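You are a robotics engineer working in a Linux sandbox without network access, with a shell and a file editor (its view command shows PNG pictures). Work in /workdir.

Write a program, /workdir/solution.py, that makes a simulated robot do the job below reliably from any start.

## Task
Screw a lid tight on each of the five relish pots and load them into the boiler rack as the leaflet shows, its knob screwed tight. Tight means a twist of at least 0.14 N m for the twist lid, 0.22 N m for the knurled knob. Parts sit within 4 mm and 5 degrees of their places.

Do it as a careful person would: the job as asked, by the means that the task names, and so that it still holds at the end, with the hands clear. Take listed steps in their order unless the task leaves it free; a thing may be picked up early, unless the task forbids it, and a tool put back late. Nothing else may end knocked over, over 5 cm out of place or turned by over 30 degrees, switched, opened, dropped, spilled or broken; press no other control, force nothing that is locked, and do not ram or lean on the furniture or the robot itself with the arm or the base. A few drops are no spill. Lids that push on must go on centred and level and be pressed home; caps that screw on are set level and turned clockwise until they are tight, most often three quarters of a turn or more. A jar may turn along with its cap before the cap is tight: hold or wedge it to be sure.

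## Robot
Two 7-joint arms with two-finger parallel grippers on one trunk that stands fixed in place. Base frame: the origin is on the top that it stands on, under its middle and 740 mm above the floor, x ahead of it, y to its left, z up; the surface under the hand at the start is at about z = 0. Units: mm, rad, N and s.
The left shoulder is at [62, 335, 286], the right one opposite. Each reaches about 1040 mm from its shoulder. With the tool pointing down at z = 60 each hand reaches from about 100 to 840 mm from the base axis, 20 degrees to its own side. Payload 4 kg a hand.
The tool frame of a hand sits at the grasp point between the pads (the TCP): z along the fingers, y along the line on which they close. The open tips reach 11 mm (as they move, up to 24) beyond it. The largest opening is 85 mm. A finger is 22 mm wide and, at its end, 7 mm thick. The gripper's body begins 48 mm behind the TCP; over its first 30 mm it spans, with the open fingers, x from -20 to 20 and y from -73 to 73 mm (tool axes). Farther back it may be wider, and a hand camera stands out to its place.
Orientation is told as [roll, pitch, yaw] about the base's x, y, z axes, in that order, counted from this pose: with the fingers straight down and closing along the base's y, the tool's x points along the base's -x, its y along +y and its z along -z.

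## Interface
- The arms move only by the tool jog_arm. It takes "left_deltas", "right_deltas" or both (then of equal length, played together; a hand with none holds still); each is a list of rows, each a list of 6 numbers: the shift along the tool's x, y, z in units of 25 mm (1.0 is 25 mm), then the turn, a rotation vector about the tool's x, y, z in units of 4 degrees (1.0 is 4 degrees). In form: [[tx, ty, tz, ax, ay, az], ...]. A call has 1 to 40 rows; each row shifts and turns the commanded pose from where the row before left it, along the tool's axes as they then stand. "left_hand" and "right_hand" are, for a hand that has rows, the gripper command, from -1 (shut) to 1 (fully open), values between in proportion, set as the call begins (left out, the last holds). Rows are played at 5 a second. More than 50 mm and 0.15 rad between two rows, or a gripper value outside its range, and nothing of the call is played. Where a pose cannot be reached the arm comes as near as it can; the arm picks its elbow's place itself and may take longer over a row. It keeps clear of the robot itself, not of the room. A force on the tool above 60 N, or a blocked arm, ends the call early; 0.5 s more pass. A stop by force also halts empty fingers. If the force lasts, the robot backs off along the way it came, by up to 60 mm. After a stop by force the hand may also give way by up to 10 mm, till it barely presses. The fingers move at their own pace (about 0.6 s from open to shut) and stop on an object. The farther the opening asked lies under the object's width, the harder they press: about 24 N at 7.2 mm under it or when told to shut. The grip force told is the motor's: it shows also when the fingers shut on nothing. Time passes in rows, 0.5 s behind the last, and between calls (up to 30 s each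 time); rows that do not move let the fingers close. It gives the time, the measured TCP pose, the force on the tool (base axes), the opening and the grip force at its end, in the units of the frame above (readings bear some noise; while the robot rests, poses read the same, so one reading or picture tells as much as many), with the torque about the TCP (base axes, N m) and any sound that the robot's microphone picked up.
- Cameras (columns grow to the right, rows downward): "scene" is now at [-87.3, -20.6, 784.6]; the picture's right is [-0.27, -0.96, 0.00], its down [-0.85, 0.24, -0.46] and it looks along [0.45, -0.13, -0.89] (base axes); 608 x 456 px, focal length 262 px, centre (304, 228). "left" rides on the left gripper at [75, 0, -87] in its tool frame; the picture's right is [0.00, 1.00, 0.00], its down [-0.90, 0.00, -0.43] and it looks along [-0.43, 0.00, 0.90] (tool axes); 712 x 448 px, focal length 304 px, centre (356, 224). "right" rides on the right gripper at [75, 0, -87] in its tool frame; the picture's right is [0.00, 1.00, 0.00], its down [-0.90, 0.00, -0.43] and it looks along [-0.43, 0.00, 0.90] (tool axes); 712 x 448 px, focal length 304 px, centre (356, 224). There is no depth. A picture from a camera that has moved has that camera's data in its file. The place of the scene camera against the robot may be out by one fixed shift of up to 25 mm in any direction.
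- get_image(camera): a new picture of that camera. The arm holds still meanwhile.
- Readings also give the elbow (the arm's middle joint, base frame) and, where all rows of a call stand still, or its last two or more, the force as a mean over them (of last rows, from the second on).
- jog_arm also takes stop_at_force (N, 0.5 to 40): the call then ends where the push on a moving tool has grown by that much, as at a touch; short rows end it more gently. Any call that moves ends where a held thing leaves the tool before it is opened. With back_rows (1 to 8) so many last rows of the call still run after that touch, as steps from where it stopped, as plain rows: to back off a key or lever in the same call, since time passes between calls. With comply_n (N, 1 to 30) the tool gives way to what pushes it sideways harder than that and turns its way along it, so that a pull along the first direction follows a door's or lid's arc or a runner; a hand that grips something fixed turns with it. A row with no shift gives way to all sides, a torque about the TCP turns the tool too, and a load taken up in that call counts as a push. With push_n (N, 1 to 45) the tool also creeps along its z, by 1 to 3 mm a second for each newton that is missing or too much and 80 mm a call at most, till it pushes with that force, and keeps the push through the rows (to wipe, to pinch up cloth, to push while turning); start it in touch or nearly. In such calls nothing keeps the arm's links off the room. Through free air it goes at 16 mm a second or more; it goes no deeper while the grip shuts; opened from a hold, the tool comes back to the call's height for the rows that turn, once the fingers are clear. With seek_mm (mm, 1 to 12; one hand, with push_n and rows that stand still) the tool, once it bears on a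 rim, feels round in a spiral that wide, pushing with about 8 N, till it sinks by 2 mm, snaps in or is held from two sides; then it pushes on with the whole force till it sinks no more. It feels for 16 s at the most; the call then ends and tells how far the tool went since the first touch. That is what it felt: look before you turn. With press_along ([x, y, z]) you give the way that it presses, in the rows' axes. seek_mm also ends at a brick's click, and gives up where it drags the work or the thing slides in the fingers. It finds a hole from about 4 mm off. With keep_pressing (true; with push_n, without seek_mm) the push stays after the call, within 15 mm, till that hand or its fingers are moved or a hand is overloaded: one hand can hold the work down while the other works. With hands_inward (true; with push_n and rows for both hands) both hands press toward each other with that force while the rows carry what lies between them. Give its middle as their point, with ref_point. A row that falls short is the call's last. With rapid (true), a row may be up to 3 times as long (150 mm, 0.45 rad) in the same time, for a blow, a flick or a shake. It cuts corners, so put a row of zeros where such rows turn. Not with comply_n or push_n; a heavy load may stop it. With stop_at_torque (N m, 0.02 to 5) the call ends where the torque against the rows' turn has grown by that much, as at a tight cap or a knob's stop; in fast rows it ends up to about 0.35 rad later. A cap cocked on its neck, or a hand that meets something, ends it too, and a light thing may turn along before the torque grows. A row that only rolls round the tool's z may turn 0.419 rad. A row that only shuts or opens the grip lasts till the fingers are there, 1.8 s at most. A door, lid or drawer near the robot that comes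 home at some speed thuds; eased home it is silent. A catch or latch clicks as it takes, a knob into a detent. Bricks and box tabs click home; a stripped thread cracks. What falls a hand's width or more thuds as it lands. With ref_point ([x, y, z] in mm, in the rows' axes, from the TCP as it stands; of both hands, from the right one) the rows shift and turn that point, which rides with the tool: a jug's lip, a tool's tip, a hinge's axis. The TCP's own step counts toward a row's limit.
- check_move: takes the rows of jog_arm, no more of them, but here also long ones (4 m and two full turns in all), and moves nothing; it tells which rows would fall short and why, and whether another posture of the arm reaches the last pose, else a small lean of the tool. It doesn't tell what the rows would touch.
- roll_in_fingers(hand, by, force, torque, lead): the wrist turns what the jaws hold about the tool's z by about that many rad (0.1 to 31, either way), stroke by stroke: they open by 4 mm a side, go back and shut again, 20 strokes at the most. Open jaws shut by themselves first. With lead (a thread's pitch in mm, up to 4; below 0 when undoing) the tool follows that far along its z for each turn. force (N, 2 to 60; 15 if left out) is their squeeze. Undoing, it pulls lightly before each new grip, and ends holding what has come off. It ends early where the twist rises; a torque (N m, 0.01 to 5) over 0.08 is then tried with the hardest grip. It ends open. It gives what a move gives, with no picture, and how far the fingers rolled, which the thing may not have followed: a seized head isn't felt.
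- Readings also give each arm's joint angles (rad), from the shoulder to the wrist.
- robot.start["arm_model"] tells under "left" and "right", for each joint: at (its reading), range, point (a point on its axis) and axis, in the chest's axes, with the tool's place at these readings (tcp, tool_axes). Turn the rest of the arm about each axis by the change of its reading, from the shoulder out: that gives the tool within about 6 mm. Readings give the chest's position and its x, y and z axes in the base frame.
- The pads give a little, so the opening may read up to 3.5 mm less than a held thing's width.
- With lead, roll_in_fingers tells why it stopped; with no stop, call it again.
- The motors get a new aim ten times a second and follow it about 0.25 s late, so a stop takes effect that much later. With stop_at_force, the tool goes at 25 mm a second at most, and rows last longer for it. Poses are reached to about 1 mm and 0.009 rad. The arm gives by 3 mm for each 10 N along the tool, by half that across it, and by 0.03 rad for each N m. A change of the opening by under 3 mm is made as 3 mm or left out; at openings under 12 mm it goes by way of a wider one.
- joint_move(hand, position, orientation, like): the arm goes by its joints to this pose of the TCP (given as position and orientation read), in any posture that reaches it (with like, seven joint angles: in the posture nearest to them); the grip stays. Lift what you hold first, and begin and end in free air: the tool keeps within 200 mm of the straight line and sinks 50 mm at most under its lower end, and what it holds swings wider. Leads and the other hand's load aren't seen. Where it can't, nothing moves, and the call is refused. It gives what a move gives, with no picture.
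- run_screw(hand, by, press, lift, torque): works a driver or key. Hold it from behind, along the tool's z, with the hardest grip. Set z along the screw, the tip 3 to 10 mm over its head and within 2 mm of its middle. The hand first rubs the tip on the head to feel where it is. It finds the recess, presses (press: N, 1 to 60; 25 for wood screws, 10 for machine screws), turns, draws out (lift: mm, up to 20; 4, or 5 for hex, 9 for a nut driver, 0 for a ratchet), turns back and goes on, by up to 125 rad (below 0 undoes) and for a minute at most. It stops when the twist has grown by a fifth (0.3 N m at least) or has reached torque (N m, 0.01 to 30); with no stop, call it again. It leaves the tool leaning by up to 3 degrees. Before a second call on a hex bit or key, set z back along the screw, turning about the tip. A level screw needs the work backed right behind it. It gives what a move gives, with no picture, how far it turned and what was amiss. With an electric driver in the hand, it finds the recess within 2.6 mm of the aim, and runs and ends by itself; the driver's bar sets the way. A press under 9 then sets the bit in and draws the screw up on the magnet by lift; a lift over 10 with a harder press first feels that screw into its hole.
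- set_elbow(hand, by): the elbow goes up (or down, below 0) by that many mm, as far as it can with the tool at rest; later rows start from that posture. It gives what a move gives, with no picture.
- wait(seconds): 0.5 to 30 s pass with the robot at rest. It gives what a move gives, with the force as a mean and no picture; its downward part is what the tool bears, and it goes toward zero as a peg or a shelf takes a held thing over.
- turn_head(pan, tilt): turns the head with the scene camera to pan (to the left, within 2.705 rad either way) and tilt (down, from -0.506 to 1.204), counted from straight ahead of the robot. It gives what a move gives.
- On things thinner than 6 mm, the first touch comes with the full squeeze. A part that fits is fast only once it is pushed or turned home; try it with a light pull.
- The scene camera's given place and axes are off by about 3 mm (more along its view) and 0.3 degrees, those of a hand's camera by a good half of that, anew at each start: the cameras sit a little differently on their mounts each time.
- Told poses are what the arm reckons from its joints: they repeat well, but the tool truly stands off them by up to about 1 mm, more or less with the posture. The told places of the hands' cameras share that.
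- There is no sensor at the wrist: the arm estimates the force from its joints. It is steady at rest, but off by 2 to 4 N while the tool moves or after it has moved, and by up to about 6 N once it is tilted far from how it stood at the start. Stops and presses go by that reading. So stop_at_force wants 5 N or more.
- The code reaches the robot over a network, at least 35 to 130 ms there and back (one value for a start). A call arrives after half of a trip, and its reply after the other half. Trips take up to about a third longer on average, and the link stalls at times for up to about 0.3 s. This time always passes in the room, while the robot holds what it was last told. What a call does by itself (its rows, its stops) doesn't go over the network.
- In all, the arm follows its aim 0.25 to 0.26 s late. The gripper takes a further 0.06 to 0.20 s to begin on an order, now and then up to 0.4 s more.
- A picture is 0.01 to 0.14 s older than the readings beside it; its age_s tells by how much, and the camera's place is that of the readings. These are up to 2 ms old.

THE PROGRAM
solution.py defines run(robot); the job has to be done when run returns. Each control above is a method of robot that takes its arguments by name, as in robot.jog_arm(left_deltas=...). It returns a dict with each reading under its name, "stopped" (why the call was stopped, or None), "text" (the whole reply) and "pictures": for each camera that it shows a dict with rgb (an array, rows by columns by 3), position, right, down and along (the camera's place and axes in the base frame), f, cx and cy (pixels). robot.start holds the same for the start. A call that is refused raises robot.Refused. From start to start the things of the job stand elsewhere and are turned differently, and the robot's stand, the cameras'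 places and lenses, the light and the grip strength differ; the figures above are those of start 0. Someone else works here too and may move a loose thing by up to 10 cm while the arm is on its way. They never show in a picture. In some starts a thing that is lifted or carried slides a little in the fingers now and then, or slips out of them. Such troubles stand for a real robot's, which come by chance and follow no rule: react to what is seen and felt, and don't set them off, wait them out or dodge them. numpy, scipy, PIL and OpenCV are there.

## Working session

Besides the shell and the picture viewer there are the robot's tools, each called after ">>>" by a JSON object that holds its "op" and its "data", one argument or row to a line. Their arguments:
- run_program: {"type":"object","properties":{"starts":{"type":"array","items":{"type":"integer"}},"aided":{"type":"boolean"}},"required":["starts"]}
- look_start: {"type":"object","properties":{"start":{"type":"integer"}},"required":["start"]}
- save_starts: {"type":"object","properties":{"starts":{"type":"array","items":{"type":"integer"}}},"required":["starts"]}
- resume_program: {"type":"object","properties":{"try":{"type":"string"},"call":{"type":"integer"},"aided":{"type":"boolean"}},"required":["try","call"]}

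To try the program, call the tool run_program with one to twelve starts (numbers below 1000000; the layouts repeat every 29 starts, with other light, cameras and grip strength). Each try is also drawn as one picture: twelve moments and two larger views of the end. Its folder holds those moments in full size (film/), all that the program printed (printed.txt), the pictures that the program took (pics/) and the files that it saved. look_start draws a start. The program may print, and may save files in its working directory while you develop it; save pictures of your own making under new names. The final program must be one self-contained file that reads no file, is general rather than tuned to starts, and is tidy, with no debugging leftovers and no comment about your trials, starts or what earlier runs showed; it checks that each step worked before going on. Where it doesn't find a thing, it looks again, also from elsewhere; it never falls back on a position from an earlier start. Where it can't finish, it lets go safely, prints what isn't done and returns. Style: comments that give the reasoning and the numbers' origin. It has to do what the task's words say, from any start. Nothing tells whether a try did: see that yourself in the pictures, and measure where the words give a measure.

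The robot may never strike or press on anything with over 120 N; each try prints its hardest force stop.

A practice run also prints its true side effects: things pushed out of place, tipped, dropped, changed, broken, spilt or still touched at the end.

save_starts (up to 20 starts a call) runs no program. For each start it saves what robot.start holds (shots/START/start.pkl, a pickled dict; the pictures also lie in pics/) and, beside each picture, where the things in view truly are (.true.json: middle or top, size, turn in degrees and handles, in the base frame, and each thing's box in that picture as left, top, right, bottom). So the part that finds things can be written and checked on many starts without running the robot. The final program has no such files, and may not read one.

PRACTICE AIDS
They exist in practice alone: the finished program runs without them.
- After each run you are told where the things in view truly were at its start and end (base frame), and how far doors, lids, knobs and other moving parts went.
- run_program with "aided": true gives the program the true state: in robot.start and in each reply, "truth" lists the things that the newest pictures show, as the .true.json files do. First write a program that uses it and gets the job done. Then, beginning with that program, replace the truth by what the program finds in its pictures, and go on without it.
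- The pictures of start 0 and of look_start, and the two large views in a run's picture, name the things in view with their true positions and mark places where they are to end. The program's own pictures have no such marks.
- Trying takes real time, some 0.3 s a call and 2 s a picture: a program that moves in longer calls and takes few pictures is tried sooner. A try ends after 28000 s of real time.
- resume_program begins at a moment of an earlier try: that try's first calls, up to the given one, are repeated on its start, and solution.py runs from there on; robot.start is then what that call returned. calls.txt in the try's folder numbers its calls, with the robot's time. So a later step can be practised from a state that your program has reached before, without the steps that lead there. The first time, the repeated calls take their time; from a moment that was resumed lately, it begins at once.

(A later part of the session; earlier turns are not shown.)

```bash
cd /workdir && cat src/3_room.py src/9_dev.py src/2_truth.py
```

```text
# ---------------------------------------------------------------------------- the room

# The head's mast as the hand cameras show it: a round foot, a plate over it and a pole that leans back.
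MAST_FOOT = ((0, 0, 50, 42), (0, 0, 40, 92))
MAST = np.array([(x, y, 100, 15) for x in range(-96, 61, 12) for y in (-14, 14)]
                + [(*point, 24) for point in np.linspace((0, 0, 120), (-130, 0, 760), 30)])


def cylinder_gap(spheres, cylinders):
    """The least gap between spheres and cylinders (x, y, radius, top) that stand on the table."""
    if not len(cylinders):
        return np.inf
    cylinders = np.asarray(cylinders, float)
    out = np.linalg.norm(spheres[:, None, :2] - cylinders[:, :2], axis=2) - cylinders[:, 2]
    over = spheres[:, None, 2] - cylinders[:, 3]
    gap = np.where((out > 0) & (over > 0), np.hypot(out, over), np.maximum(out, over))
    return (gap - spheres[:, 3:]).min()


def sphere_gap(a, b):
    return (np.linalg.norm(a[:, None, :3] - b[:, :3], axis=2) - a[:, 3:] - b[:, 3]).min()


class Room:
    """What is known of the surroundings, and the ways through them."""

    def __init__(self, arms):
        self.arms = arms
        self.table = self.leaflet = None
        self.loose = []    # things on the table, the rack among them
        self.loaded = []   # things in the rack
        self.parked = {}   # the spheres of each arm where it rests

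    def rest(self, arm, pose, opening, load=None):
        """Note where this arm keeps still while the other one works."""
        hand, links = arm.spheres(pose, opening, load)
        self.parked[arm] = np.vstack([hand[::3] + [0, 0, 0, 10], links])

    def known(self, kind, things=None):
        return [thing for thing in (self.loose if things is None else things) if thing.kind is kind]

    def gap(self, arm, poses, opening, load=None, ignore=()):
        """The least room that the arm has in these poses, with the other arm parked."""
        bodies = [arm.spheres(pose, opening, load) for pose in poses]
        if any(body is None for body in bodies):
            return -np.inf
        hand, links = (np.vstack(part) for part in zip(*bodies))
        whole = np.vstack([hand, links])
        parts = [(*thing.foot[:2], radius, thing.foot[2] + top)
                 for thing in self.loose + self.loaded
                 if thing not in ignore and not (load and thing is load.thing)
                 for radius, top in thing.kind.solids]
        bases = [(*other.shoulder[:2], 48, 335) for other in self.arms]
        mast = min(cylinder_gap(hand, MAST_FOOT), sphere_gap(whole, MAST))
        rough = [cylinder_gap(hand, bases), (self.leaflet.distance(whole[:, :3]) - whole[:, 3]).min()]
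        rough += [sphere_gap(whole, spheres) for other, spheres in self.parked.items() if other is not arm]
        # The less well a thing's shape and place are known, the more is kept away from it.
        return min(cylinder_gap(hand, parts), mast - 5, min(rough) - 12, self.wall_gap(arm, bodies))

    def from_wall(self, points):
        """The wall stands 15 mm or more behind that edge of the table which lies behind the leaflet."""
        normal, edge = max(self.table.edges, key=lambda edge: edge[0] @ self.leaflet.back)
        return edge + 15 - points[..., :3] @ normal

    def wall_gap(self, arm, bodies):
        """The elbow is 60 mm thick to its side and may stray by 50; an arm that stands nearer leans away."""
        hand, elbows = np.vstack([hand for hand, _ in bodies]), np.array([links[0] for _, links in bodies])
        return min((self.from_wall(hand) - hand[:, 3]).min() - 12,
                   self.from_wall(elbows).min() - min(110, self.from_wall(arm.shoulder) + 8))

    def exits(self, arm, pose, opening, load):
        """Polar corners over all the parts that the hand gets to from this pose in a straight line.

        It goes straight up, up and towards the shoulder, or up and back along the fingers.
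        """
        least = min(self.gap(arm, [pose], opening, load), 4) - 4
        slants = [UP, UP - 0.4 * heading(arm.azimuth(pose.at))]
        slants += [UP - 0.6 * np.sign(pose.lean) * heading(pose.yaw)] if abs(pose.lean) > 0.1 else []
        for shift in [0 * UP] + [rise * slant for rise in (40, 80, 120, 180, 260) for slant in slants]:
            if (self.overhead(arm, pose.moved(shift), opening, load)
                    and self.gap(arm, line(pose, pose.moved(shift), 15.0), opening, load) > least):
                yield arm.polar(pose.moved(shift))

    @staticmethod
    def overhead(arm, pose, opening, load):
        body = arm.spheres(pose, opening, load)
        return body is not None and (body[0][:, 2] - body[0][:, 3]).min() > STUD_TOP + 10

    def way(self, arm, goal, shunned=()):
        """The polar corners of a clear way to the goal, or None. shunned are ways not to take again.

        It crosses over all the parts, since they may have been moved. An A* search picks the
        crossing, with a wide margin if there is one.
        """
        opening = arm.load.thing.kind.width if arm.load else arm.opening
        first, last = arm.polar(arm.pose), arm.polar(goal)

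        def gap(a, b):
            return self.gap(arm, arm.sweep([a, b], 25.0), opening, arm.load)

        def length(a, b):
            return np.linalg.norm((a - b) * [(a[1] + b[1]) / 2, 1, 1, 150, 300])

        starts, ends = (list(self.exits(arm, pose, opening, arm.load)) for pose in (arm.pose, goal))
        between = product(np.linspace(first[0], last[0], 3), (190, 330, 480, 640), (210, 320, 420),
                          {first[3], 0, last[3]}, {first[4], last[4]})
        corners = starts + ends + [corner for corner in np.array(list(between))
                                   if self.overhead(arm, arm.cartesian(corner), opening, arm.load)]
        taken = {(tuple(a), tuple(b)) for way in shunned for a, b in zip(way[1:-2], way[2:-1])}
        rooms = [self.gap(arm, [arm.cartesian(corner)], opening, arm.load) for corner in corners]
        for margin in (15, 0, -8):
            usable = {index for index, room in enumerate(rooms) if room > margin}
            finals = usable & set(range(len(starts), len(starts + ends)))
            queue = [(0, length(first, corners[index]), [index]) for index in usable if index < len(starts)]
            heapq.heapify(queue)
            for _ in range(400 if finals else 0):
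                while queue and queue[0][2][-1] not in usable:
                    heapq.heappop(queue)
                if not queue:
                    break
                _, cost, path = heapq.heappop(queue)
                here = corners[path[-1]]
                if len(path) > 1:
                    before = corners[path[-2]]
                    if (tuple(before), tuple(here)) in taken or gap(before, here) <= margin:
                        continue
                if path[-1] in finals:
                    return [first, *(corners[index] for index in path), last]
                usable.remove(path[-1])
                for index in usable:
                    further = cost + length(here, corners[index]) + 40
                    heapq.heappush(queue, (further + 1.5 * length(corners[index], last), further, path + [index]))
        return None

    def free_places(self, thing):
        """Places on the table with room round them for the thing and a hand, and how much room."""
        places = self.table.grid(25, margin=thing.kind.radius + 30)
        others = [(*other.foot[:2], other.kind.radius) for other in self.loose if other is not thing]
        others = np.array(others + [(*arm.shoulder[:2], 48) for arm in self.arms] + [(10, 0, 65)])
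        room = (np.linalg.norm(places[:, None, :2] - others[:, :2], axis=2) - others[:, 2]).min(axis=1)
        room = np.minimum(room, self.leaflet.distance(places)) - thing.kind.radius
        return [(place, space) for place, space in zip(places, room) if space > 20]




# ======== development logging ========
import json as _json, time as _time, traceback as _tb
_SHORT={'boiler rack':'R','ring divider':'V','relish pot':'P','twist lid':'L','clamp disc':'D','knurled knob':'K'}
_KIND={'rack':'R','divider':'V','pot':'P','closed pot':'P','lid':'L','disc':'D','knob':'K'}
class _Proxy:
    def __init__(s,robot):
        s._r=robot; s.start=robot.start; s.Refused=robot.Refused; s.n=0; s.log=open('log.txt','w'); s.pics=open('pics.jsonl','w'); s.job=None; s.last=robot.start; s.step=''; s.truth=None
    def say(s,*a): print(*a,file=s.log); s.log.flush()
    def __getattr__(s,name):
        def f(**k):
            who='/'.join(x.name for x in _tb.extract_stack()[:-1] if x.name not in ('call','play','follow','f','run','attempt','<module>','_run','<lambda>','_run_module_as_main','_run_code','take','shot','from_hand','main'))[-60:]
            try: o=getattr(s._r,name)(**k)
            except s.Refused as e:
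                s.say('REFUSED',name,who,e); raise
            s.n+=1
            if name=='get_image':
                c=k['camera']; p=o['pictures'][c]; arm=[a for a in s.job.arms if a.name==c]
                ld=arm[0].load if arm else None; s.truth=o.get('truth')
                rec=dict(n=s.n,step=s.step,who=who,cam=c,position=np.array(p['position']).tolist(),truth=o.get('truth'),
                  read={q:np.array(s.last[c+'_'+q]).tolist() for q in ('position','orientation','grip_width')} if arm else None,
                  load=dict(kind=ld.thing.kind.name,offset=ld.offset.tolist(),lean=float(ld.lean),angle=float(ld.angle)) if ld else None,
                  things=[(t.kind.name,t.foot.tolist(),float(t.angle),t in s.job.room.loaded) for t in s.job.room.loose+s.job.room.loaded])
                print(_json.dumps(rec),file=s.pics); s.pics.flush(); s.say(s.n,'PIC',c,who)
            elif name=='check_move':
                if 'every row is in reach' not in o['text']: s.say(s.n,'CHECK',who,o['text'][:300].replace('\n',' | '))
            else:
                s.last=o
                h=k.get('hand') or ('left' if 'left_deltas' in k else 'right')
                ex=[l for l in o['text'].split('\n') if not l.startswith(('left_','right_','chest','clock','head','stopped')) and 'joints allow' not in l]
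                opt={a:b for a,b in k.items() if 'deltas' not in a and a not in('hand','like','orientation','position','press_along')}
                rows=np.array(k.get(h+'_deltas',[[0]*6])).sum(0)*[25,25,25,4,4,4]
                tr=''; g='left' if h=='right' else 'right'
                if o.get('truth') and (o[h+'_position'][2]<145 or 'tighten_lid' in who):
                    tr=' '.join('%s(%d,%d,%d y%d t%d)'%(_SHORT[t['name']],*t['centre'][:2],t['foot_top_z'][0],t['yaw'],t['tilt']) for t in o['truth'] if t['name'] in _SHORT and (apart(t['centre'],o[h+'_position'])<25))
                s.say(s.n,o['clock'],h[0],name[:5] if name!='jog_arm' else '',who[-34:],'dz%.0f a%.0f'%(rows[2],rows[5]),{a:round(b,2) for a,b in opt.items()} or '',o[h+'_position'],'F',o[h+'_wrist_force'],'Tz',o[h+'_ft_torque'][2],*(['other',o[g+'_wrist_force'],o[g+'_ft_torque'][2]] if 'tighten_lid' in who else []),'w',o[h+'_grip_width'],o[h+'_gripper_force'],'q',np.round(o[h+'_joint angles'],1).tolist(),('STOP '+o['stopped'][:110]) if o['stopped'] else '',ex or '',tr)
            return o
        return f
def _dump(j):
    T=lambda t:(t.kind.name,t.foot.tolist(),float(t.angle),float(t.blur),t.done)
    r=j.room
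    return dict(table=[list(map(float,r.table.low)),list(map(float,r.table.high))],leaflet=[r.leaflet.front.tolist(),atan2(r.leaflet.back[1],r.leaflet.back[0])],loose=list(map(T,r.loose)),loaded=list(map(T,r.loaded)),
      shifts={k:v.tolist() for k,v in j.eyes.shifts.items()},sought=[k.name for k in j.eyes.sought],troubled=j.troubled,lost=j.lost and j.lost.name,working=j.working.name,
      parking={a.name:(p.at.tolist(),p.yaw) for a,p in j.parking.items()},opening={a.name:a.opening for a in j.arms},
      load=(T(j.working.load.thing),j.working.load.offset.tolist(),float(j.working.load.lean),float(j.working.load.angle)) if j.working.load else None)
def _save(j,n):
    if j.surveyed:
        with open('states.jsonl','a') as f: print(_json.dumps(dict(n=n,**_dump(j))),file=f)
def _load(j,d):
    K={k.name:k for k in(*KINDS,CLOSED_POT)}; T=lambda t:Thing(K[t[0]],np.array(t[1]),*t[2:]); r=j.room
    r.table=Table(*d['table']); r.leaflet=Leaflet(np.array(d['leaflet'][0]),d['leaflet'][1]); r.loose=list(map(T,d['loose'])); r.loaded=list(map(T,d['loaded']))
    for k,v in d['shifts'].items(): j.eyes.shifts[k]=np.array(v)
    j.eyes.sought=KINDS if 'closed pot' not in d['sought'] else tuple(K[k] for k in d['sought']); j.troubled=d['troubled']; j.surveyed=True; j.lost=K.get(d.get('lost')); j.rack=r.known(RACK)[0]; j.divider=(j.placed(DIVIDER) or [None])[0]
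    for a in j.arms:
        j.parking[a]=Pose(np.array(d['parking'][a.name][0]),d['parking'][a.name][1]); r.rest(a,j.parking[a],WIDE_OPEN); a.opening=a.opening_sent=d['opening'][a.name]
        if a.name==d['working']:
            j.working=a
            if d['load']: a.load=Load(T(d['load'][0]),np.array(d['load'][1]),*d['load'][2:])
_run=run
def run(robot):
    import builtins
    px=_Proxy(robot); t0=_time.time()
    init,todo=Job.__init__,Job.to_do
    def i2(self,r):
        px.job=self; init(self,r)
        if '_STATE' in globals(): _load(self,_STATE)
    def t2(self):
        steps=todo(self)
        if steps:
            px.step=steps[0][0]; px.say('=====',px.step,'call',px.n,'real %.0f cpu %.0f'%(_time.time()-t0,_time.process_time()))
            _save(self,px.n)
            if px.n>globals().get('_LIMIT',1e9): raise SystemExit
        return steps
    Job.__init__,Job.to_do=i2,t2
    sc=Picture.scores
    def sc2(*a,**k):
        px.sc=sc(*a,**k); return px.sc
    Picture.scores=sc2
    mr,ml,me=Eyes.measure_rack,Eyes.measure_load,Eyes.measure
    def near(kind,foot):
        c=[t for t in (px.truth or []) if _SHORT.get(t['name'])==_KIND[kind.name]]
        if not c: return ''
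        t=min(c,key=lambda t:apart(t['centre'],foot)); f=np.array([*t['centre'][:2],t['foot_top_z'][0]])
        if kind is DIVIDER: f=f-6.3*heading(radians(t['yaw']-90))
        return 'err %s yaw %.1f tilt %.1f'%((foot-f).round(1).tolist(),t['yaw'],t['tilt'])
    def mr2(self,picture,rack):
        f=rack.foot; ok=mr(self,picture,rack); px.say('    RACK',ok,np.round(px.sc,2).tolist(),'moved',(rack.foot-f).round(1).tolist()[:2],near(RACK,rack.foot)); return ok
    def ml2(picture,arm):
        f=arm.load_foot(); ok=ml(picture,arm); px.say('    LOAD',arm.load.thing.kind.name,ok,'slid',(arm.load_foot()-f).round(1).tolist(),near(arm.load.thing.kind,arm.load_foot())); return ok
    def me2(picture,thing,reach=8.0):
        f=thing.foot; ok=me(picture,thing,reach); px.say('    MEAS',thing.kind.name,ok,'like %.2f'%picture.likeness(thing.kind,np.array([*thing.foot,thing.angle]),0.3),'moved',(thing.foot-f).round(1).tolist()[:2],near(thing.kind,thing.foot)); return ok
    Eyes.measure_rack,Eyes.measure_load,Eyes.measure=mr2,staticmethod(ml2),staticmethod(me2)
    ff=Eyes.fit_fallen
    def ff2(self,pictures,kind,place):
        t=_time.process_time(); o=ff(self,pictures,kind,place); c,f=self.dbg; a=f.axis
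        T=[t for t in (px.truth or []) if _SHORT.get(t['name'])==_KIND[kind.name] and apart(t['centre'],place)<70 and (t['tilt']>1 or t['foot_top_z'][0]<50)]
        px.say('    FALLEN',kind.name,bool(o),'at',place.round().tolist(),np.round(c,2).tolist(),'middle',f.middle.round(1).tolist(),'tilt %.0f way %.0f bottom %.1f cpu %.0f'%(np.degrees(acos(a[2])),np.degrees(atan2(a[1],a[0])),f.bottom,_time.process_time()-t),[(t['centre'],t['tilt']) for t in T]); return o
    Eyes.fit_fallen=ff2
    def pr(*a,**k):
        if 'file' not in k:
            px.say('>>>',*a)
            if a and str(a[0]).isupper(): return
        builtins.print(*a,**k)
    globals()['print']=pr
    try: _run(px)
    except SystemExit: pass
    except Exception:
        px.say(_tb.format_exc()); raise
    px.say('===== end call',px.n,'real %.0f cpu %.0f'%(_time.time()-t0,_time.process_time()))
    if px.last.get('truth') is not None:
        o=robot.get_image(camera='scene')
        px.say('END',' '.join('%s(%d,%d,%d y%d t%d)'%(_SHORT[t['name']],*t['centre'][:2],t['foot_top_z'][0],t['yaw'],t['tilt']) for t in o['truth'] if t['name'] in _SHORT))

NAMES={'boiler rack':RACK,'ring divider':DIVIDER,'relish pot':POT,'twist lid':LID,'clamp disc':DISC,'knurled knob':KNOB}
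def true_things(truth):
    out=[]
    for t in truth:
        if t['name'] in NAMES:
            k=NAMES[t['name']]; foot=np.array([*t['centre'][:2],t['foot_top_z'][0]],float); a=radians(t['yaw'])
            if k is DIVIDER: a-=pi/2; foot-=6.3*heading(a)
            if t.get('closed'): k=CLOSED_POT
            out.append(Thing(k,foot,a)); out[-1].tilt=t['tilt']
    return out
class Pic:
    def __init__(s,truth): s.things=true_things(truth)
    def without(s,h): return s
    def near(s,kind,foot,d):
        k=[t for t in s.things if t.kind is kind and np.linalg.norm(t.foot-foot)<d]
        return min(k,key=lambda t:np.linalg.norm(t.foot-foot)) if k else None
class Eyes:
    def __init__(s,link,room): s.link,s.room,s.sought,s.refuted=link,room,KINDS,[]
    def find_lid_over(s,*a): return None
    def from_head(s,pan):
        s.link.call('turn_head',pan=pan,tilt=1.15); return Pic(s.link.call('get_image',camera='scene')['truth'])
    def from_hand(s,arm): return Pic(s.link.call('get_image',camera=arm.name)['truth'])
    def update(s,pic):
        seen=[t for t in pic.things if t.foot[2]<2 and t.kind in s.sought]
        s.room.loose=[o for o in s.room.loose if o.kind is RACK or any(t.kind is o.kind and apart(t.foot,o.foot)<o.kind.radius for t in seen)]
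        for t in seen:
            k=[o for o in s.room.known(t.kind) if apart(o.foot,t.foot)<o.kind.radius or t.kind is RACK]
            if not k: s.room.loose.append(t)
            elif t.kind is not RACK or not s.room.loaded: k[0].foot,k[0].angle=t.foot,t.angle
    def measure(s,pic,thing,reach=8.):
        t=pic.near(thing.kind,thing.foot,reach+4)
        if t: thing.foot,thing.angle=t.foot,t.angle
        return bool(t)
    def confirm(s,pic,thing): return pic.near(thing.kind,thing.foot,3) is not None
    def calibrate(s,*a): pass
    def measure_holes(s,pic,rack): rack.angle=pic.near(RACK,rack.foot,30).angle
    def measure_load(s,pic,arm):
        t=pic.near(arm.load.thing.kind,arm.load_foot(),15)
        if not t: return False
        arm.load.offset=arm.axes.T@(t.foot-arm.at)*[1,0,1]; arm.load.angle=t.angle-arm.pose.yaw
        return True
    def measure_rack(s,pic,rack):
        t=pic.near(RACK,rack.foot,130)
        if not t: return False
        d=t.foot-rack.foot
        for o in [rack,*s.room.loaded]:
            o.foot=o.foot+d
            if o.kind is DIVIDER and (v:=pic.near(DIVIDER,o.foot,5)): o.angle+=wrap(v.angle-o.angle,FIFTH)
        return True
```

```bash
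cd /workdir && sed -n 1,450p src/4_job.py
```

```text
# ---------------------------------------------------------------------------- the job

LEANS = np.radians([0, -10, 12, -20, 24, -30, 34, 42, 50, 58, 65])   # tried in turn until a thing is in reach
RACK_LEAN = radians(25)   # with more lean the camera sees little of the rack, so a stopover is better
LOOK_BACK = 130.0   # from so far behind a grasp the hand camera shows the largest part whole
CLEAR = 185.0       # a hand at this height carries any load over the rack's stud
SPARE = 16.0        # the fingers come down so much wider than the thing; in the rack there is room for half
MISREAD = 3.5       # the pads give, so the opening may read so far from a held thing's width
LIFT = 15.0         # a thing leaves and nears the table straight up and down for so far
LID_STROKE = radians(60)     # the last 24 degrees of the thread, and what the pads give
KNOB_STROKE = radians(225)   # five of the knob's eight flats, so that each grip meets two


@dataclass
class Grasp:
    arm: Arm
    pose: Pose
    merit: float


class Job:
    def __init__(self, robot):
        self.link = Link(robot)
        self.arms = [Arm(self.link, "left"), Arm(self.link, "right")]
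        self.room = Room(self.arms)
        self.eyes = Eyes(self.link, self.room)
        self.parking = {}
        self.rack = self.divider = None
        self.surveyed = self.troubled = False
        self.lost = None              # the kind of a light part that may lie any way up
        self.working = self.arms[0]   # the arm that was last sent somewhere
        self.tried = Counter()        # how often each grasp was chosen: a repeat counts against it

    def placed(self, kind):
        return self.room.known(kind, self.room.loaded)

    def to_do(self):
        """The steps that are still due, in the leaflet's order; what the rack and the hand hold decides."""
        load, closed, knob = self.working.load, self.placed(CLOSED_POT), self.placed(KNOB)
        slack = load and load.thing.kind is CLOSED_POT and not load.thing.done
        steps = [(self.troubled, "clearing up", self.recover),
                 (not self.surveyed, "finding the parts", self.begin),
                 (self.lost, "retrieving a part", self.retrieve),
                 (not self.divider, "setting the divider", self.set_divider),
                 (not (self.divider and self.divider.done), "turning the divider", self.turn_divider),
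                 (slack and not load.lean and any(self.meetings(self.working)), "tightening a lid", self.tighten_lid),
                 (load, "seating a pot", self.seat_pot),
                 (len(self.placed(POT) + closed) < POT.count, "fetching the pots", self.fetch_pot),
                 (not all(pot.done for pot in closed), "lifting a pot to tighten its lid", self.lift_out),
                 (len(closed) < POT.count, "setting the lids", self.set_lid),
                 (not self.placed(DISC), "setting the disc", self.set_disc),
                 (not knob, "setting the knob", self.set_knob),
                 (not (knob and knob[0].done), "tightening the knob", self.tighten_knob)]
        return [(name, step) for due, name, step in steps if due]

    # ------------------------------------------------------------------ moving about

    def travel(self, arm, goal):
        """Park the other arm, then take a clear way to the goal."""
        self.park(self.other(arm))
        self.working = arm
        self.untangle(arm)
        self.take_way(arm, goal)
        if self.untangle(arm):
            self.take_way(arm, goal)

    def untangle(self, arm):
        """Close to its base an arm may turn over, which leaves its joints near their stops. True if it had."""
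        if arm.load or not arm.turned_over:
            return False
        try:
            self.take_way(arm, self.aloft(arm, -10))
        except Trouble:
            arm.go(arm.pose.level(Leaflet.HEIGHT + 80))
        arm.unwind(self.aloft(arm, -10))
        return True

    def take_way(self, arm, goal):
        shunned = []
        while len(shunned) < 6 and (way := self.room.way(arm, goal, shunned)):
            poses = arm.sweep(way, 28.0 if arm.load else 40.0)[1:]
            if arm.can_follow(poses):
                # Beside the wall the elbow is checked every few rows.
                rows, stray = (6, 35) if self.room.from_wall(arm.shoulder) < 200 else (len(poses), 90)
                for first in range(0, len(poses), rows):
                    arm.follow(poses[first:first + rows])
                    arm.lift_elbow(stray)
                if np.linalg.norm(arm.at - goal.at) > 4:
                    arm.go(goal)
                return
            shunned.append(way)
        raise Trouble(f"no clear way for the {arm.name} arm")

    def other(self, arm):
        return self.arms[arm is self.arms[0]]

    def park(self, arm):
        if np.linalg.norm(arm.at - self.parking[arm].at) > 10:
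            self.untangle(arm)
            self.take_way(arm, self.parking[arm])

    @staticmethod
    def aloft(arm, outward, distance=380.0, lean=0.0):
        """A pose high over the leaflet, so many degrees to the arm's own side."""
        azimuth = arm.side * radians(outward)
        return Pose(arm.shoulder + distance * heading(azimuth), azimuth, lean).level(400)

    # ------------------------------------------------------------------ finding things

    def look(self, arm):
        """Take a picture with this hand, and check the hold on its load."""
        picture = self.eyes.from_hand(arm)
        if not arm.load:
            return picture
        kind = arm.load.thing.kind
        if abs(arm.width - kind.width) > MISREAD or not self.eyes.measure_load(picture, arm):
            raise Trouble(f"the {kind.name} has slipped in the fingers")
        # The divider hides little: the rack shows through its rings.
        return picture if kind is DIVIDER else picture.without([hull(arm.carried())])

    def look_at_rack(self, arm):
        picture, expected = self.look(arm), self.rack.foot
        if not self.eyes.measure_rack(picture, self.rack):
            raise Trouble("the rack does not show")
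        if apart(self.rack.foot, expected) > 12:
            raise Trouble("the rack has been moved")
        return picture

    def begin(self):
        """Find the table, the leaflet and the parts, and true up the hand cameras on the rack."""
        for arm in self.arms:
            # Straight up first; turned inwards, the hand is then clear of a wall on either side.
            arm.go(arm.pose.level(400))
        for arm in sorted(self.arms, key=lambda arm: arm.side * arm.at[1], reverse=True):
            arm.unwind(self.aloft(arm, -10))
        from_head, from_hands = [self.eyes.from_head(pan) for pan in HEAD_PANS], []
        for arm in self.arms:
            from_hands.append(self.look(arm))
            arm.go(self.aloft(arm, -10, 560, radians(35)))
            from_hands.append(self.look(arm))
            arm.go(self.aloft(arm, -10))
        self.eyes.map_room(from_head, from_hands)
        for arm in self.arms:
            for outward, distance in ((25, 380), (10, 380), (0, 380), (-10, 400), (-20, 430)):
                self.parking[arm] = self.aloft(arm, outward, distance)
                if self.room.wall_gap(arm, [arm.spheres(self.parking[arm], WIDE_OPEN)]) > 15:
                    break
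            self.room.rest(arm, self.parking[arm], WIDE_OPEN)
        self.search({kind: kind.count for kind in KINDS})
        if not self.room.known(RACK):
            raise Trouble("no rack in sight")
        self.rack = self.room.known(RACK)[0]
        for arm in self.arms:
            self.true_up(arm)
        self.surveyed = True

    def views(self):
        """Pictures of the table from one place after another."""
        if self.surveyed:
            yield from map(self.eyes.from_head, HEAD_PANS)
        for (distance, lean), outward, arm in product(((420, 0), (600, 25), (280, 0), (760, 45)),
                                                      (-40, 30, -10, -75), self.arms):
            pose = self.aloft(arm, outward, distance, radians(lean)).level(330)
            if self.room.gap(arm, [pose], WIDE_OPEN) > 10 and self.room.way(arm, pose):
                self.travel(arm, pose)
                yield self.look(arm)

    def search(self, wanted):
        """Look round until so many loose parts of each kind are known."""
        views = self.views()
        while any(len(self.room.known(kind)) < count for kind, count in wanted.items()):
            picture = next(views, None)
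            if not picture:
                self.eyes.refuted = []
                return
            self.eyes.update(picture)

    def true_up(self, arm):
        """Look at the rack from two opposite sides: the camera's own error changes sign between them."""
        pictures = []
        for _ in range(6):
            pose = Pose(self.rack.foot + UP * 175, arm.azimuth(self.rack.foot) + radians(80 if pictures else -80))
            if self.room.gap(arm, [pose], WIDE_OPEN) < 10:
                return
            self.travel(arm, pose)
            picture = self.look(arm)
            self.eyes.update(picture)
            if not self.eyes.measure_rack(picture, self.rack) or apart(self.rack.foot, pose.at) > 12:
                pictures = []
            elif pictures:
                return self.eyes.calibrate(arm, [*pictures, picture], self.rack)
            else:
                pictures = [picture]
        raise Trouble("could not measure the rack")

    # ------------------------------------------------------------------ picking up and putting down

    def room_at(self, arm, thing, pose):
        """The least gap as the open fingers come up to the thing along their own line."""
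        poses = [pose.back(by) for by in (0, 15, 30, 55, 90)]
        return self.room.gap(arm, poses, thing.kind.width + SPARE, ignore=[thing])

    def grasp(self, arm, thing, foot, lean):
        """The best grasp with this lean on the thing at that place, or None."""
        grasps = []
        for twist in range(-105, 106, 15):
            pose = holding(thing.kind, foot, arm.azimuth(foot) + radians(twist), lean)
            if arm.joints(pose):
                gap = min(self.room_at(arm, thing, pose),
                          self.room.gap(arm, [pose.back(LOOK_BACK)], WIDE_OPEN, ignore=[thing]) - 4)
                # Room beyond 14 mm is no gain; twist, lean and a long reach all cost accuracy.
                cost = abs(twist) * (0.04 + 0.1 * abs(lean)) + 15 * abs(lean) + 0.01 * apart(foot, arm.shoulder)
                if gap > 2:
                    grasps.append(Grasp(arm, pose, min(gap, 14) - cost))
        for grasp in sorted(grasps, key=lambda grasp: -grasp.merit):
            load = Load(thing, grasp.pose.axes.T @ (foot - grasp.pose.at), lean, 0.0)
            if any(True for _ in self.room.exits(arm, grasp.pose.raised(LIFT), thing.kind.width, load)):
                return grasp
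        return None

    def plan(self, thing, serves):
        """The thing, a grasp for it, and a stopover if that hand cannot take it straight in; or None.

        serves(arm, lean) tells whether a hand that holds it so can put it into the rack.
        """
        def key(grasp):
            return thing, grasp.arm, grasp.pose.lean

        def direct(grasp):
            return bool(abs(grasp.pose.lean) < RACK_LEAN and serves(grasp.arm, grasp.pose.lean))

        def worth(grasp):
            return grasp.merit + 40 * direct(grasp) + 2 * (grasp.arm is self.working) - 5 * self.tried[key(grasp)]

        grasps = []
        for arm in self.arms:
            found = (self.grasp(arm, thing, thing.foot, lean) for lean in LEANS)
            grasps += islice(filter(None, found), 3)
        takers = [arm for arm in self.arms if serves(arm, 0.0)]
        for grasp in sorted(grasps, key=worth, reverse=True):
            if not self.room.way(grasp.arm, grasp.pose.back(LOOK_BACK)):
                continue
            stopover = None if direct(grasp) else self.resting_place(thing, grasp.arm, grasp.pose.lean, takers)
            if stopover or serves(grasp.arm, grasp.pose.lean):
                self.tried[key(grasp)] += 1
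                return thing, grasp, stopover
        return None

    def resting_place(self, thing, arm, lean, takers):
        """A free place and yaw where this hand can set the thing down and one of the takers take it."""
        def cost(entry):
            place, space = entry
            cramp = arm.cramp(Pose(place, arm.azimuth(place), max(lean, 0.0)))
            return apart(place, thing.foot) + apart(place, self.rack.foot) - 4 * min(space, 60) + 3 * cramp

        def well_in_reach(taker, place):
            return 300 < apart(place, taker.shoulder) < 650

        for place, _ in sorted(self.room.free_places(thing), key=cost):
            if any(well_in_reach(taker, place) for taker in takers):
                giving = self.grasp(arm, thing, place, lean)
                if giving and any(self.grasp(taker, thing, place, 0.0) for taker in takers):
                    return place, giving.pose.yaw
        return None

    def fetch(self, kind, serves):
        """Get a thing of that kind into a hand that can put it into the rack; returns that hand."""
        near = self.rack.foot
        for _ in range(8):
            self.search({kind: 1})
            things = sorted(self.room.known(kind), key=lambda thing: apart(thing.foot, near))
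            plan = next(filter(None, (self.plan(thing, serves) for thing in things)), None)
            if not plan:
                break
            thing, grasp, stopover = plan
            if not self.pick(grasp, thing):
                near = thing.foot
            elif stopover:
                self.put_down(grasp.arm, *stopover)
                near = stopover[0]
            else:
                return grasp.arm
        # They may be likenesses seen from afar, or lie another way up: the next try looks anew.
        self.refute(things)
        self.lost = kind if kind in SHAPES else None
        raise Trouble(f"no {kind.name} {'can be brought to the rack' if things else 'is in sight'}")

    def refute(self, things):
        self.room.loose = [thing for thing in self.room.loose if thing not in things]
        self.eyes.refuted += things

    def pick(self, grasp, thing):
        """Look, grasp and lift. False if the thing was not where it was thought to be."""
        arm, kind, expected = grasp.arm, thing.kind, thing.foot
        arm.opening = WIDE_OPEN
        self.travel(arm, grasp.pose.back(LOOK_BACK))
        picture = self.look(arm)
        self.eyes.update(picture)
        if apart(thing.foot, expected) > 20:
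            return False
        if thing not in self.room.loose or not self.eyes.measure(picture, thing):
            self.refute([thing])
            return False
        pose = holding(kind, thing.foot, grasp.pose.yaw, grasp.pose.lean)
        if self.room_at(arm, thing, pose) < 1:
            return False
        # One more look with the tips just over it, since someone may have moved it meanwhile.
        arm.opening = kind.width + SPARE
        short = min((kind.height - kind.tips + 14) / cos(pose.lean), 60)
        arm.go(pose.back(LOOK_BACK - 30), pose.back(short), within=0.8)
        if not (self.eyes.confirm(self.look(arm), thing) and self.take_hold(arm, thing, pose)):
            arm.opening = kind.width + SPARE
            arm.follow([arm.pose] * 2)
            arm.go(pose.back(90))
            return False
        self.room.loose.remove(thing)
        arm.go(pose.raised(LIFT), step=6)
        return True

    @staticmethod
    def take_hold(arm, thing, pose):
        """Feel the way to the grasp and shut the fingers; False if they meet something or miss the thing."""
        # The force estimate jumps now and then, so a touch counts only if it comes again.
        if arm.feel(pose, 3.5) and arm.feel(pose):
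            return False
        arm.grip(0)
        if abs(arm.width - thing.kind.width) > MISREAD:
            return False
        # The pads have drawn it to the middle between them.
        arm.load = Load(thing, arm.axes.T @ (thing.foot - arm.at) * [1, 0, 1], pose.lean, thing.angle - pose.yaw)
        return True

    def put_down(self, arm, place, yaw):
        """Set the load on the table. A part that may not be upright stays lost until it is examined."""
        self.travel(arm, arm.pose_for(place + UP * (LIFT + 5), yaw))
        if not self.lost:
            self.eyes.measure_load(self.eyes.from_hand(arm), arm)
        for _ in range(3):
            if not arm.feel(arm.pose_for(place - UP * 4, yaw)) or arm.load_foot()[2] < 3:
                break
        thing = self.let_go(arm, SPARE)
        thing.foot[2], thing.blur = 0.0, 3.0
        if not self.lost:
            self.room.loose.append(thing)
        arm.go(arm.pose.back(90))

    def put_aside(self, arm):
        place = self.resting_place(arm.load.thing, arm, arm.load.lean, self.arms)
        if not place:
            raise Trouble(f"no free place for the {arm.load.thing.kind.name}")
        self.put_down(arm, *place)

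    @staticmethod
    def let_go(arm, spare):
        thing, arm.load = arm.carried(), None
        arm.grip(thing.kind.width + spare)
        return thing

    # ------------------------------------------------------------------ putting things into the rack

    def reaches(self, arm, kind, foot, yaws, lean=0.0):
        """Whether the hand has room to hold a thing at this seat, and over it, in all these yaws."""
        poses = [holding(kind, foot, yaw, lean) for yaw in yaws]
        poses += [pose.level(205) for pose in poses]
        # The fingers' way between the loaded parts is fixed by the choice of yaws.
        ignore = self.room.loaded + ([] if kind is POT else [self.rack])
        return self.room.gap(arm, poses, kind.width + SPARE / 2, ignore=ignore) > 3

    def on_post(self, z):
        return self.rack.foot + UP * z

    def spoke(self, foot):
        return atan2(foot[1] - self.rack.foot[1], foot[0] - self.rack.foot[0])

    def across_spoke(self, arm, foot, lean=0.0):
        """A yaw in which the hand can hold a pot in the ring at this place, or None.

        Only fingers that close across the ring's spoke fit between the post and the other pots.
        """
        return next((yaw for yaw in arm.yaws(foot, self.spoke(foot), pi) if self.reaches(arm, POT, foot, [yaw], lean)),
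                    None)

    @staticmethod
    def rarest(mine, others):
        """Of the seats that this arm can serve, those that the other one cannot go first."""
        if not mine:
            raise Trouble("no seat is in reach")
        return min(mine.items(), key=lambda item: item[0] in others)

    def bring(self, arm, seat, yaw, height, back=None):
        """Carry the load over its seat, and measure the rack and the hold there; returns the picture.

        A hand that leans forwards stays back, or its load would hide the seat.
        """
        back = max(0.0, 130 * tan(arm.load.lean)) if back is None else back
        over = arm.pose_for(seat, yaw).level(height)
        poses = [over.moved(-share * back * heading(yaw)) for share in (1, 0.7, 0.4, 0)]
        clear = (pose for pose in poses if self.room.gap(arm, [pose], arm.width, arm.load) > 5)
        self.travel(arm, next(clear, over))
        return self.look_at_rack(arm)

    @staticmethod
    def insert(arm, seat, yaw, entry):
        """Lower the load to its seat. entry is the height of its foot where it could first catch."""
        seated, drop = arm.pose_for(seat, yaw), entry - seat[2]
        arm.go(seated.level(arm.at[2]), seated.raised(drop + 7), within=0.6)
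        for attempt in range(4):
            if attempt:
                arm.press(8, seek_mm=2 + attempt)
            arm.feel(arm.pose.raised(seat[2] - 3 - arm.load_foot()[2]))
            # The foot's height is known to a mm or two; the more often the seek finds it held, the more is allowed.
            if arm.load_foot()[2] - seat[2] < max(min(drop / 2, 6), 1.2 * attempt):
                return
        raise Trouble(f"the {arm.load.thing.kind.name} does not go down to its seat")

    def leave(self, arm, seat, spare):
        """Let go of the seated load, draw back and see that it stays; returns it."""
        thing = replace(self.let_go(arm, spare), foot=seat)
        self.room.loaded.append(thing)
        arm.go(arm.pose.level(CLEAR))
        picture = self.look_at_rack(arm)
        if not self.eyes.confirm(picture, thing):
            self.room.loaded.remove(thing)
            raise Trouble(f"the {thing.kind.name} does not show in its place")
        return thing

    def set_divider(self):
        def serves(arm, lean):
            yaws = arm.azimuth(self.rack.foot) + np.array([-FIFTH, 0, FIFTH]) / 2
            return self.reaches(arm, DIVIDER, self.on_post(PLATE_TOP), yaws, lean)

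        arm = self.fetch(DIVIDER, serves)
        picture = self.bring(arm, self.on_post(PLATE_TOP), arm.azimuth(self.rack.foot), CLEAR + 5)
        self.eyes.measure_holes(picture, self.rack)
        yaw = arm.yaws(self.rack.foot, self.rack.angle + RING_TO_HOLES - arm.load.angle, FIFTH)[0]
        # Its hub is 10 mm over its feet, so it meets the stud when they are that far below the tip.
        self.insert(arm, self.on_post(PLATE_TOP), yaw, entry=STUD_TOP - 10)
        self.divider = self.leave(arm, self.on_post(PLATE_TOP), SPARE)

    def turn_divider(self):
        """The round hub may have turned in the fingers: check the rings' angle, and put it right."""
        arm = self.working
        for attempt in range(4):
            self.eyes.measure_holes(self.look_at_rack(arm), self.rack)
            miss = wrap(self.rack.angle + RING_TO_HOLES - self.divider.angle, FIFTH)
            # 4 mm are allowed, of which the pots' play takes 1.5; a degree is one more.
            if abs(miss) < radians(1 + attempt / 3):
                self.divider.done = True
                return
            pose = holding(DIVIDER, self.divider.foot, arm.pose.yaw, arm.pose.lean)
```

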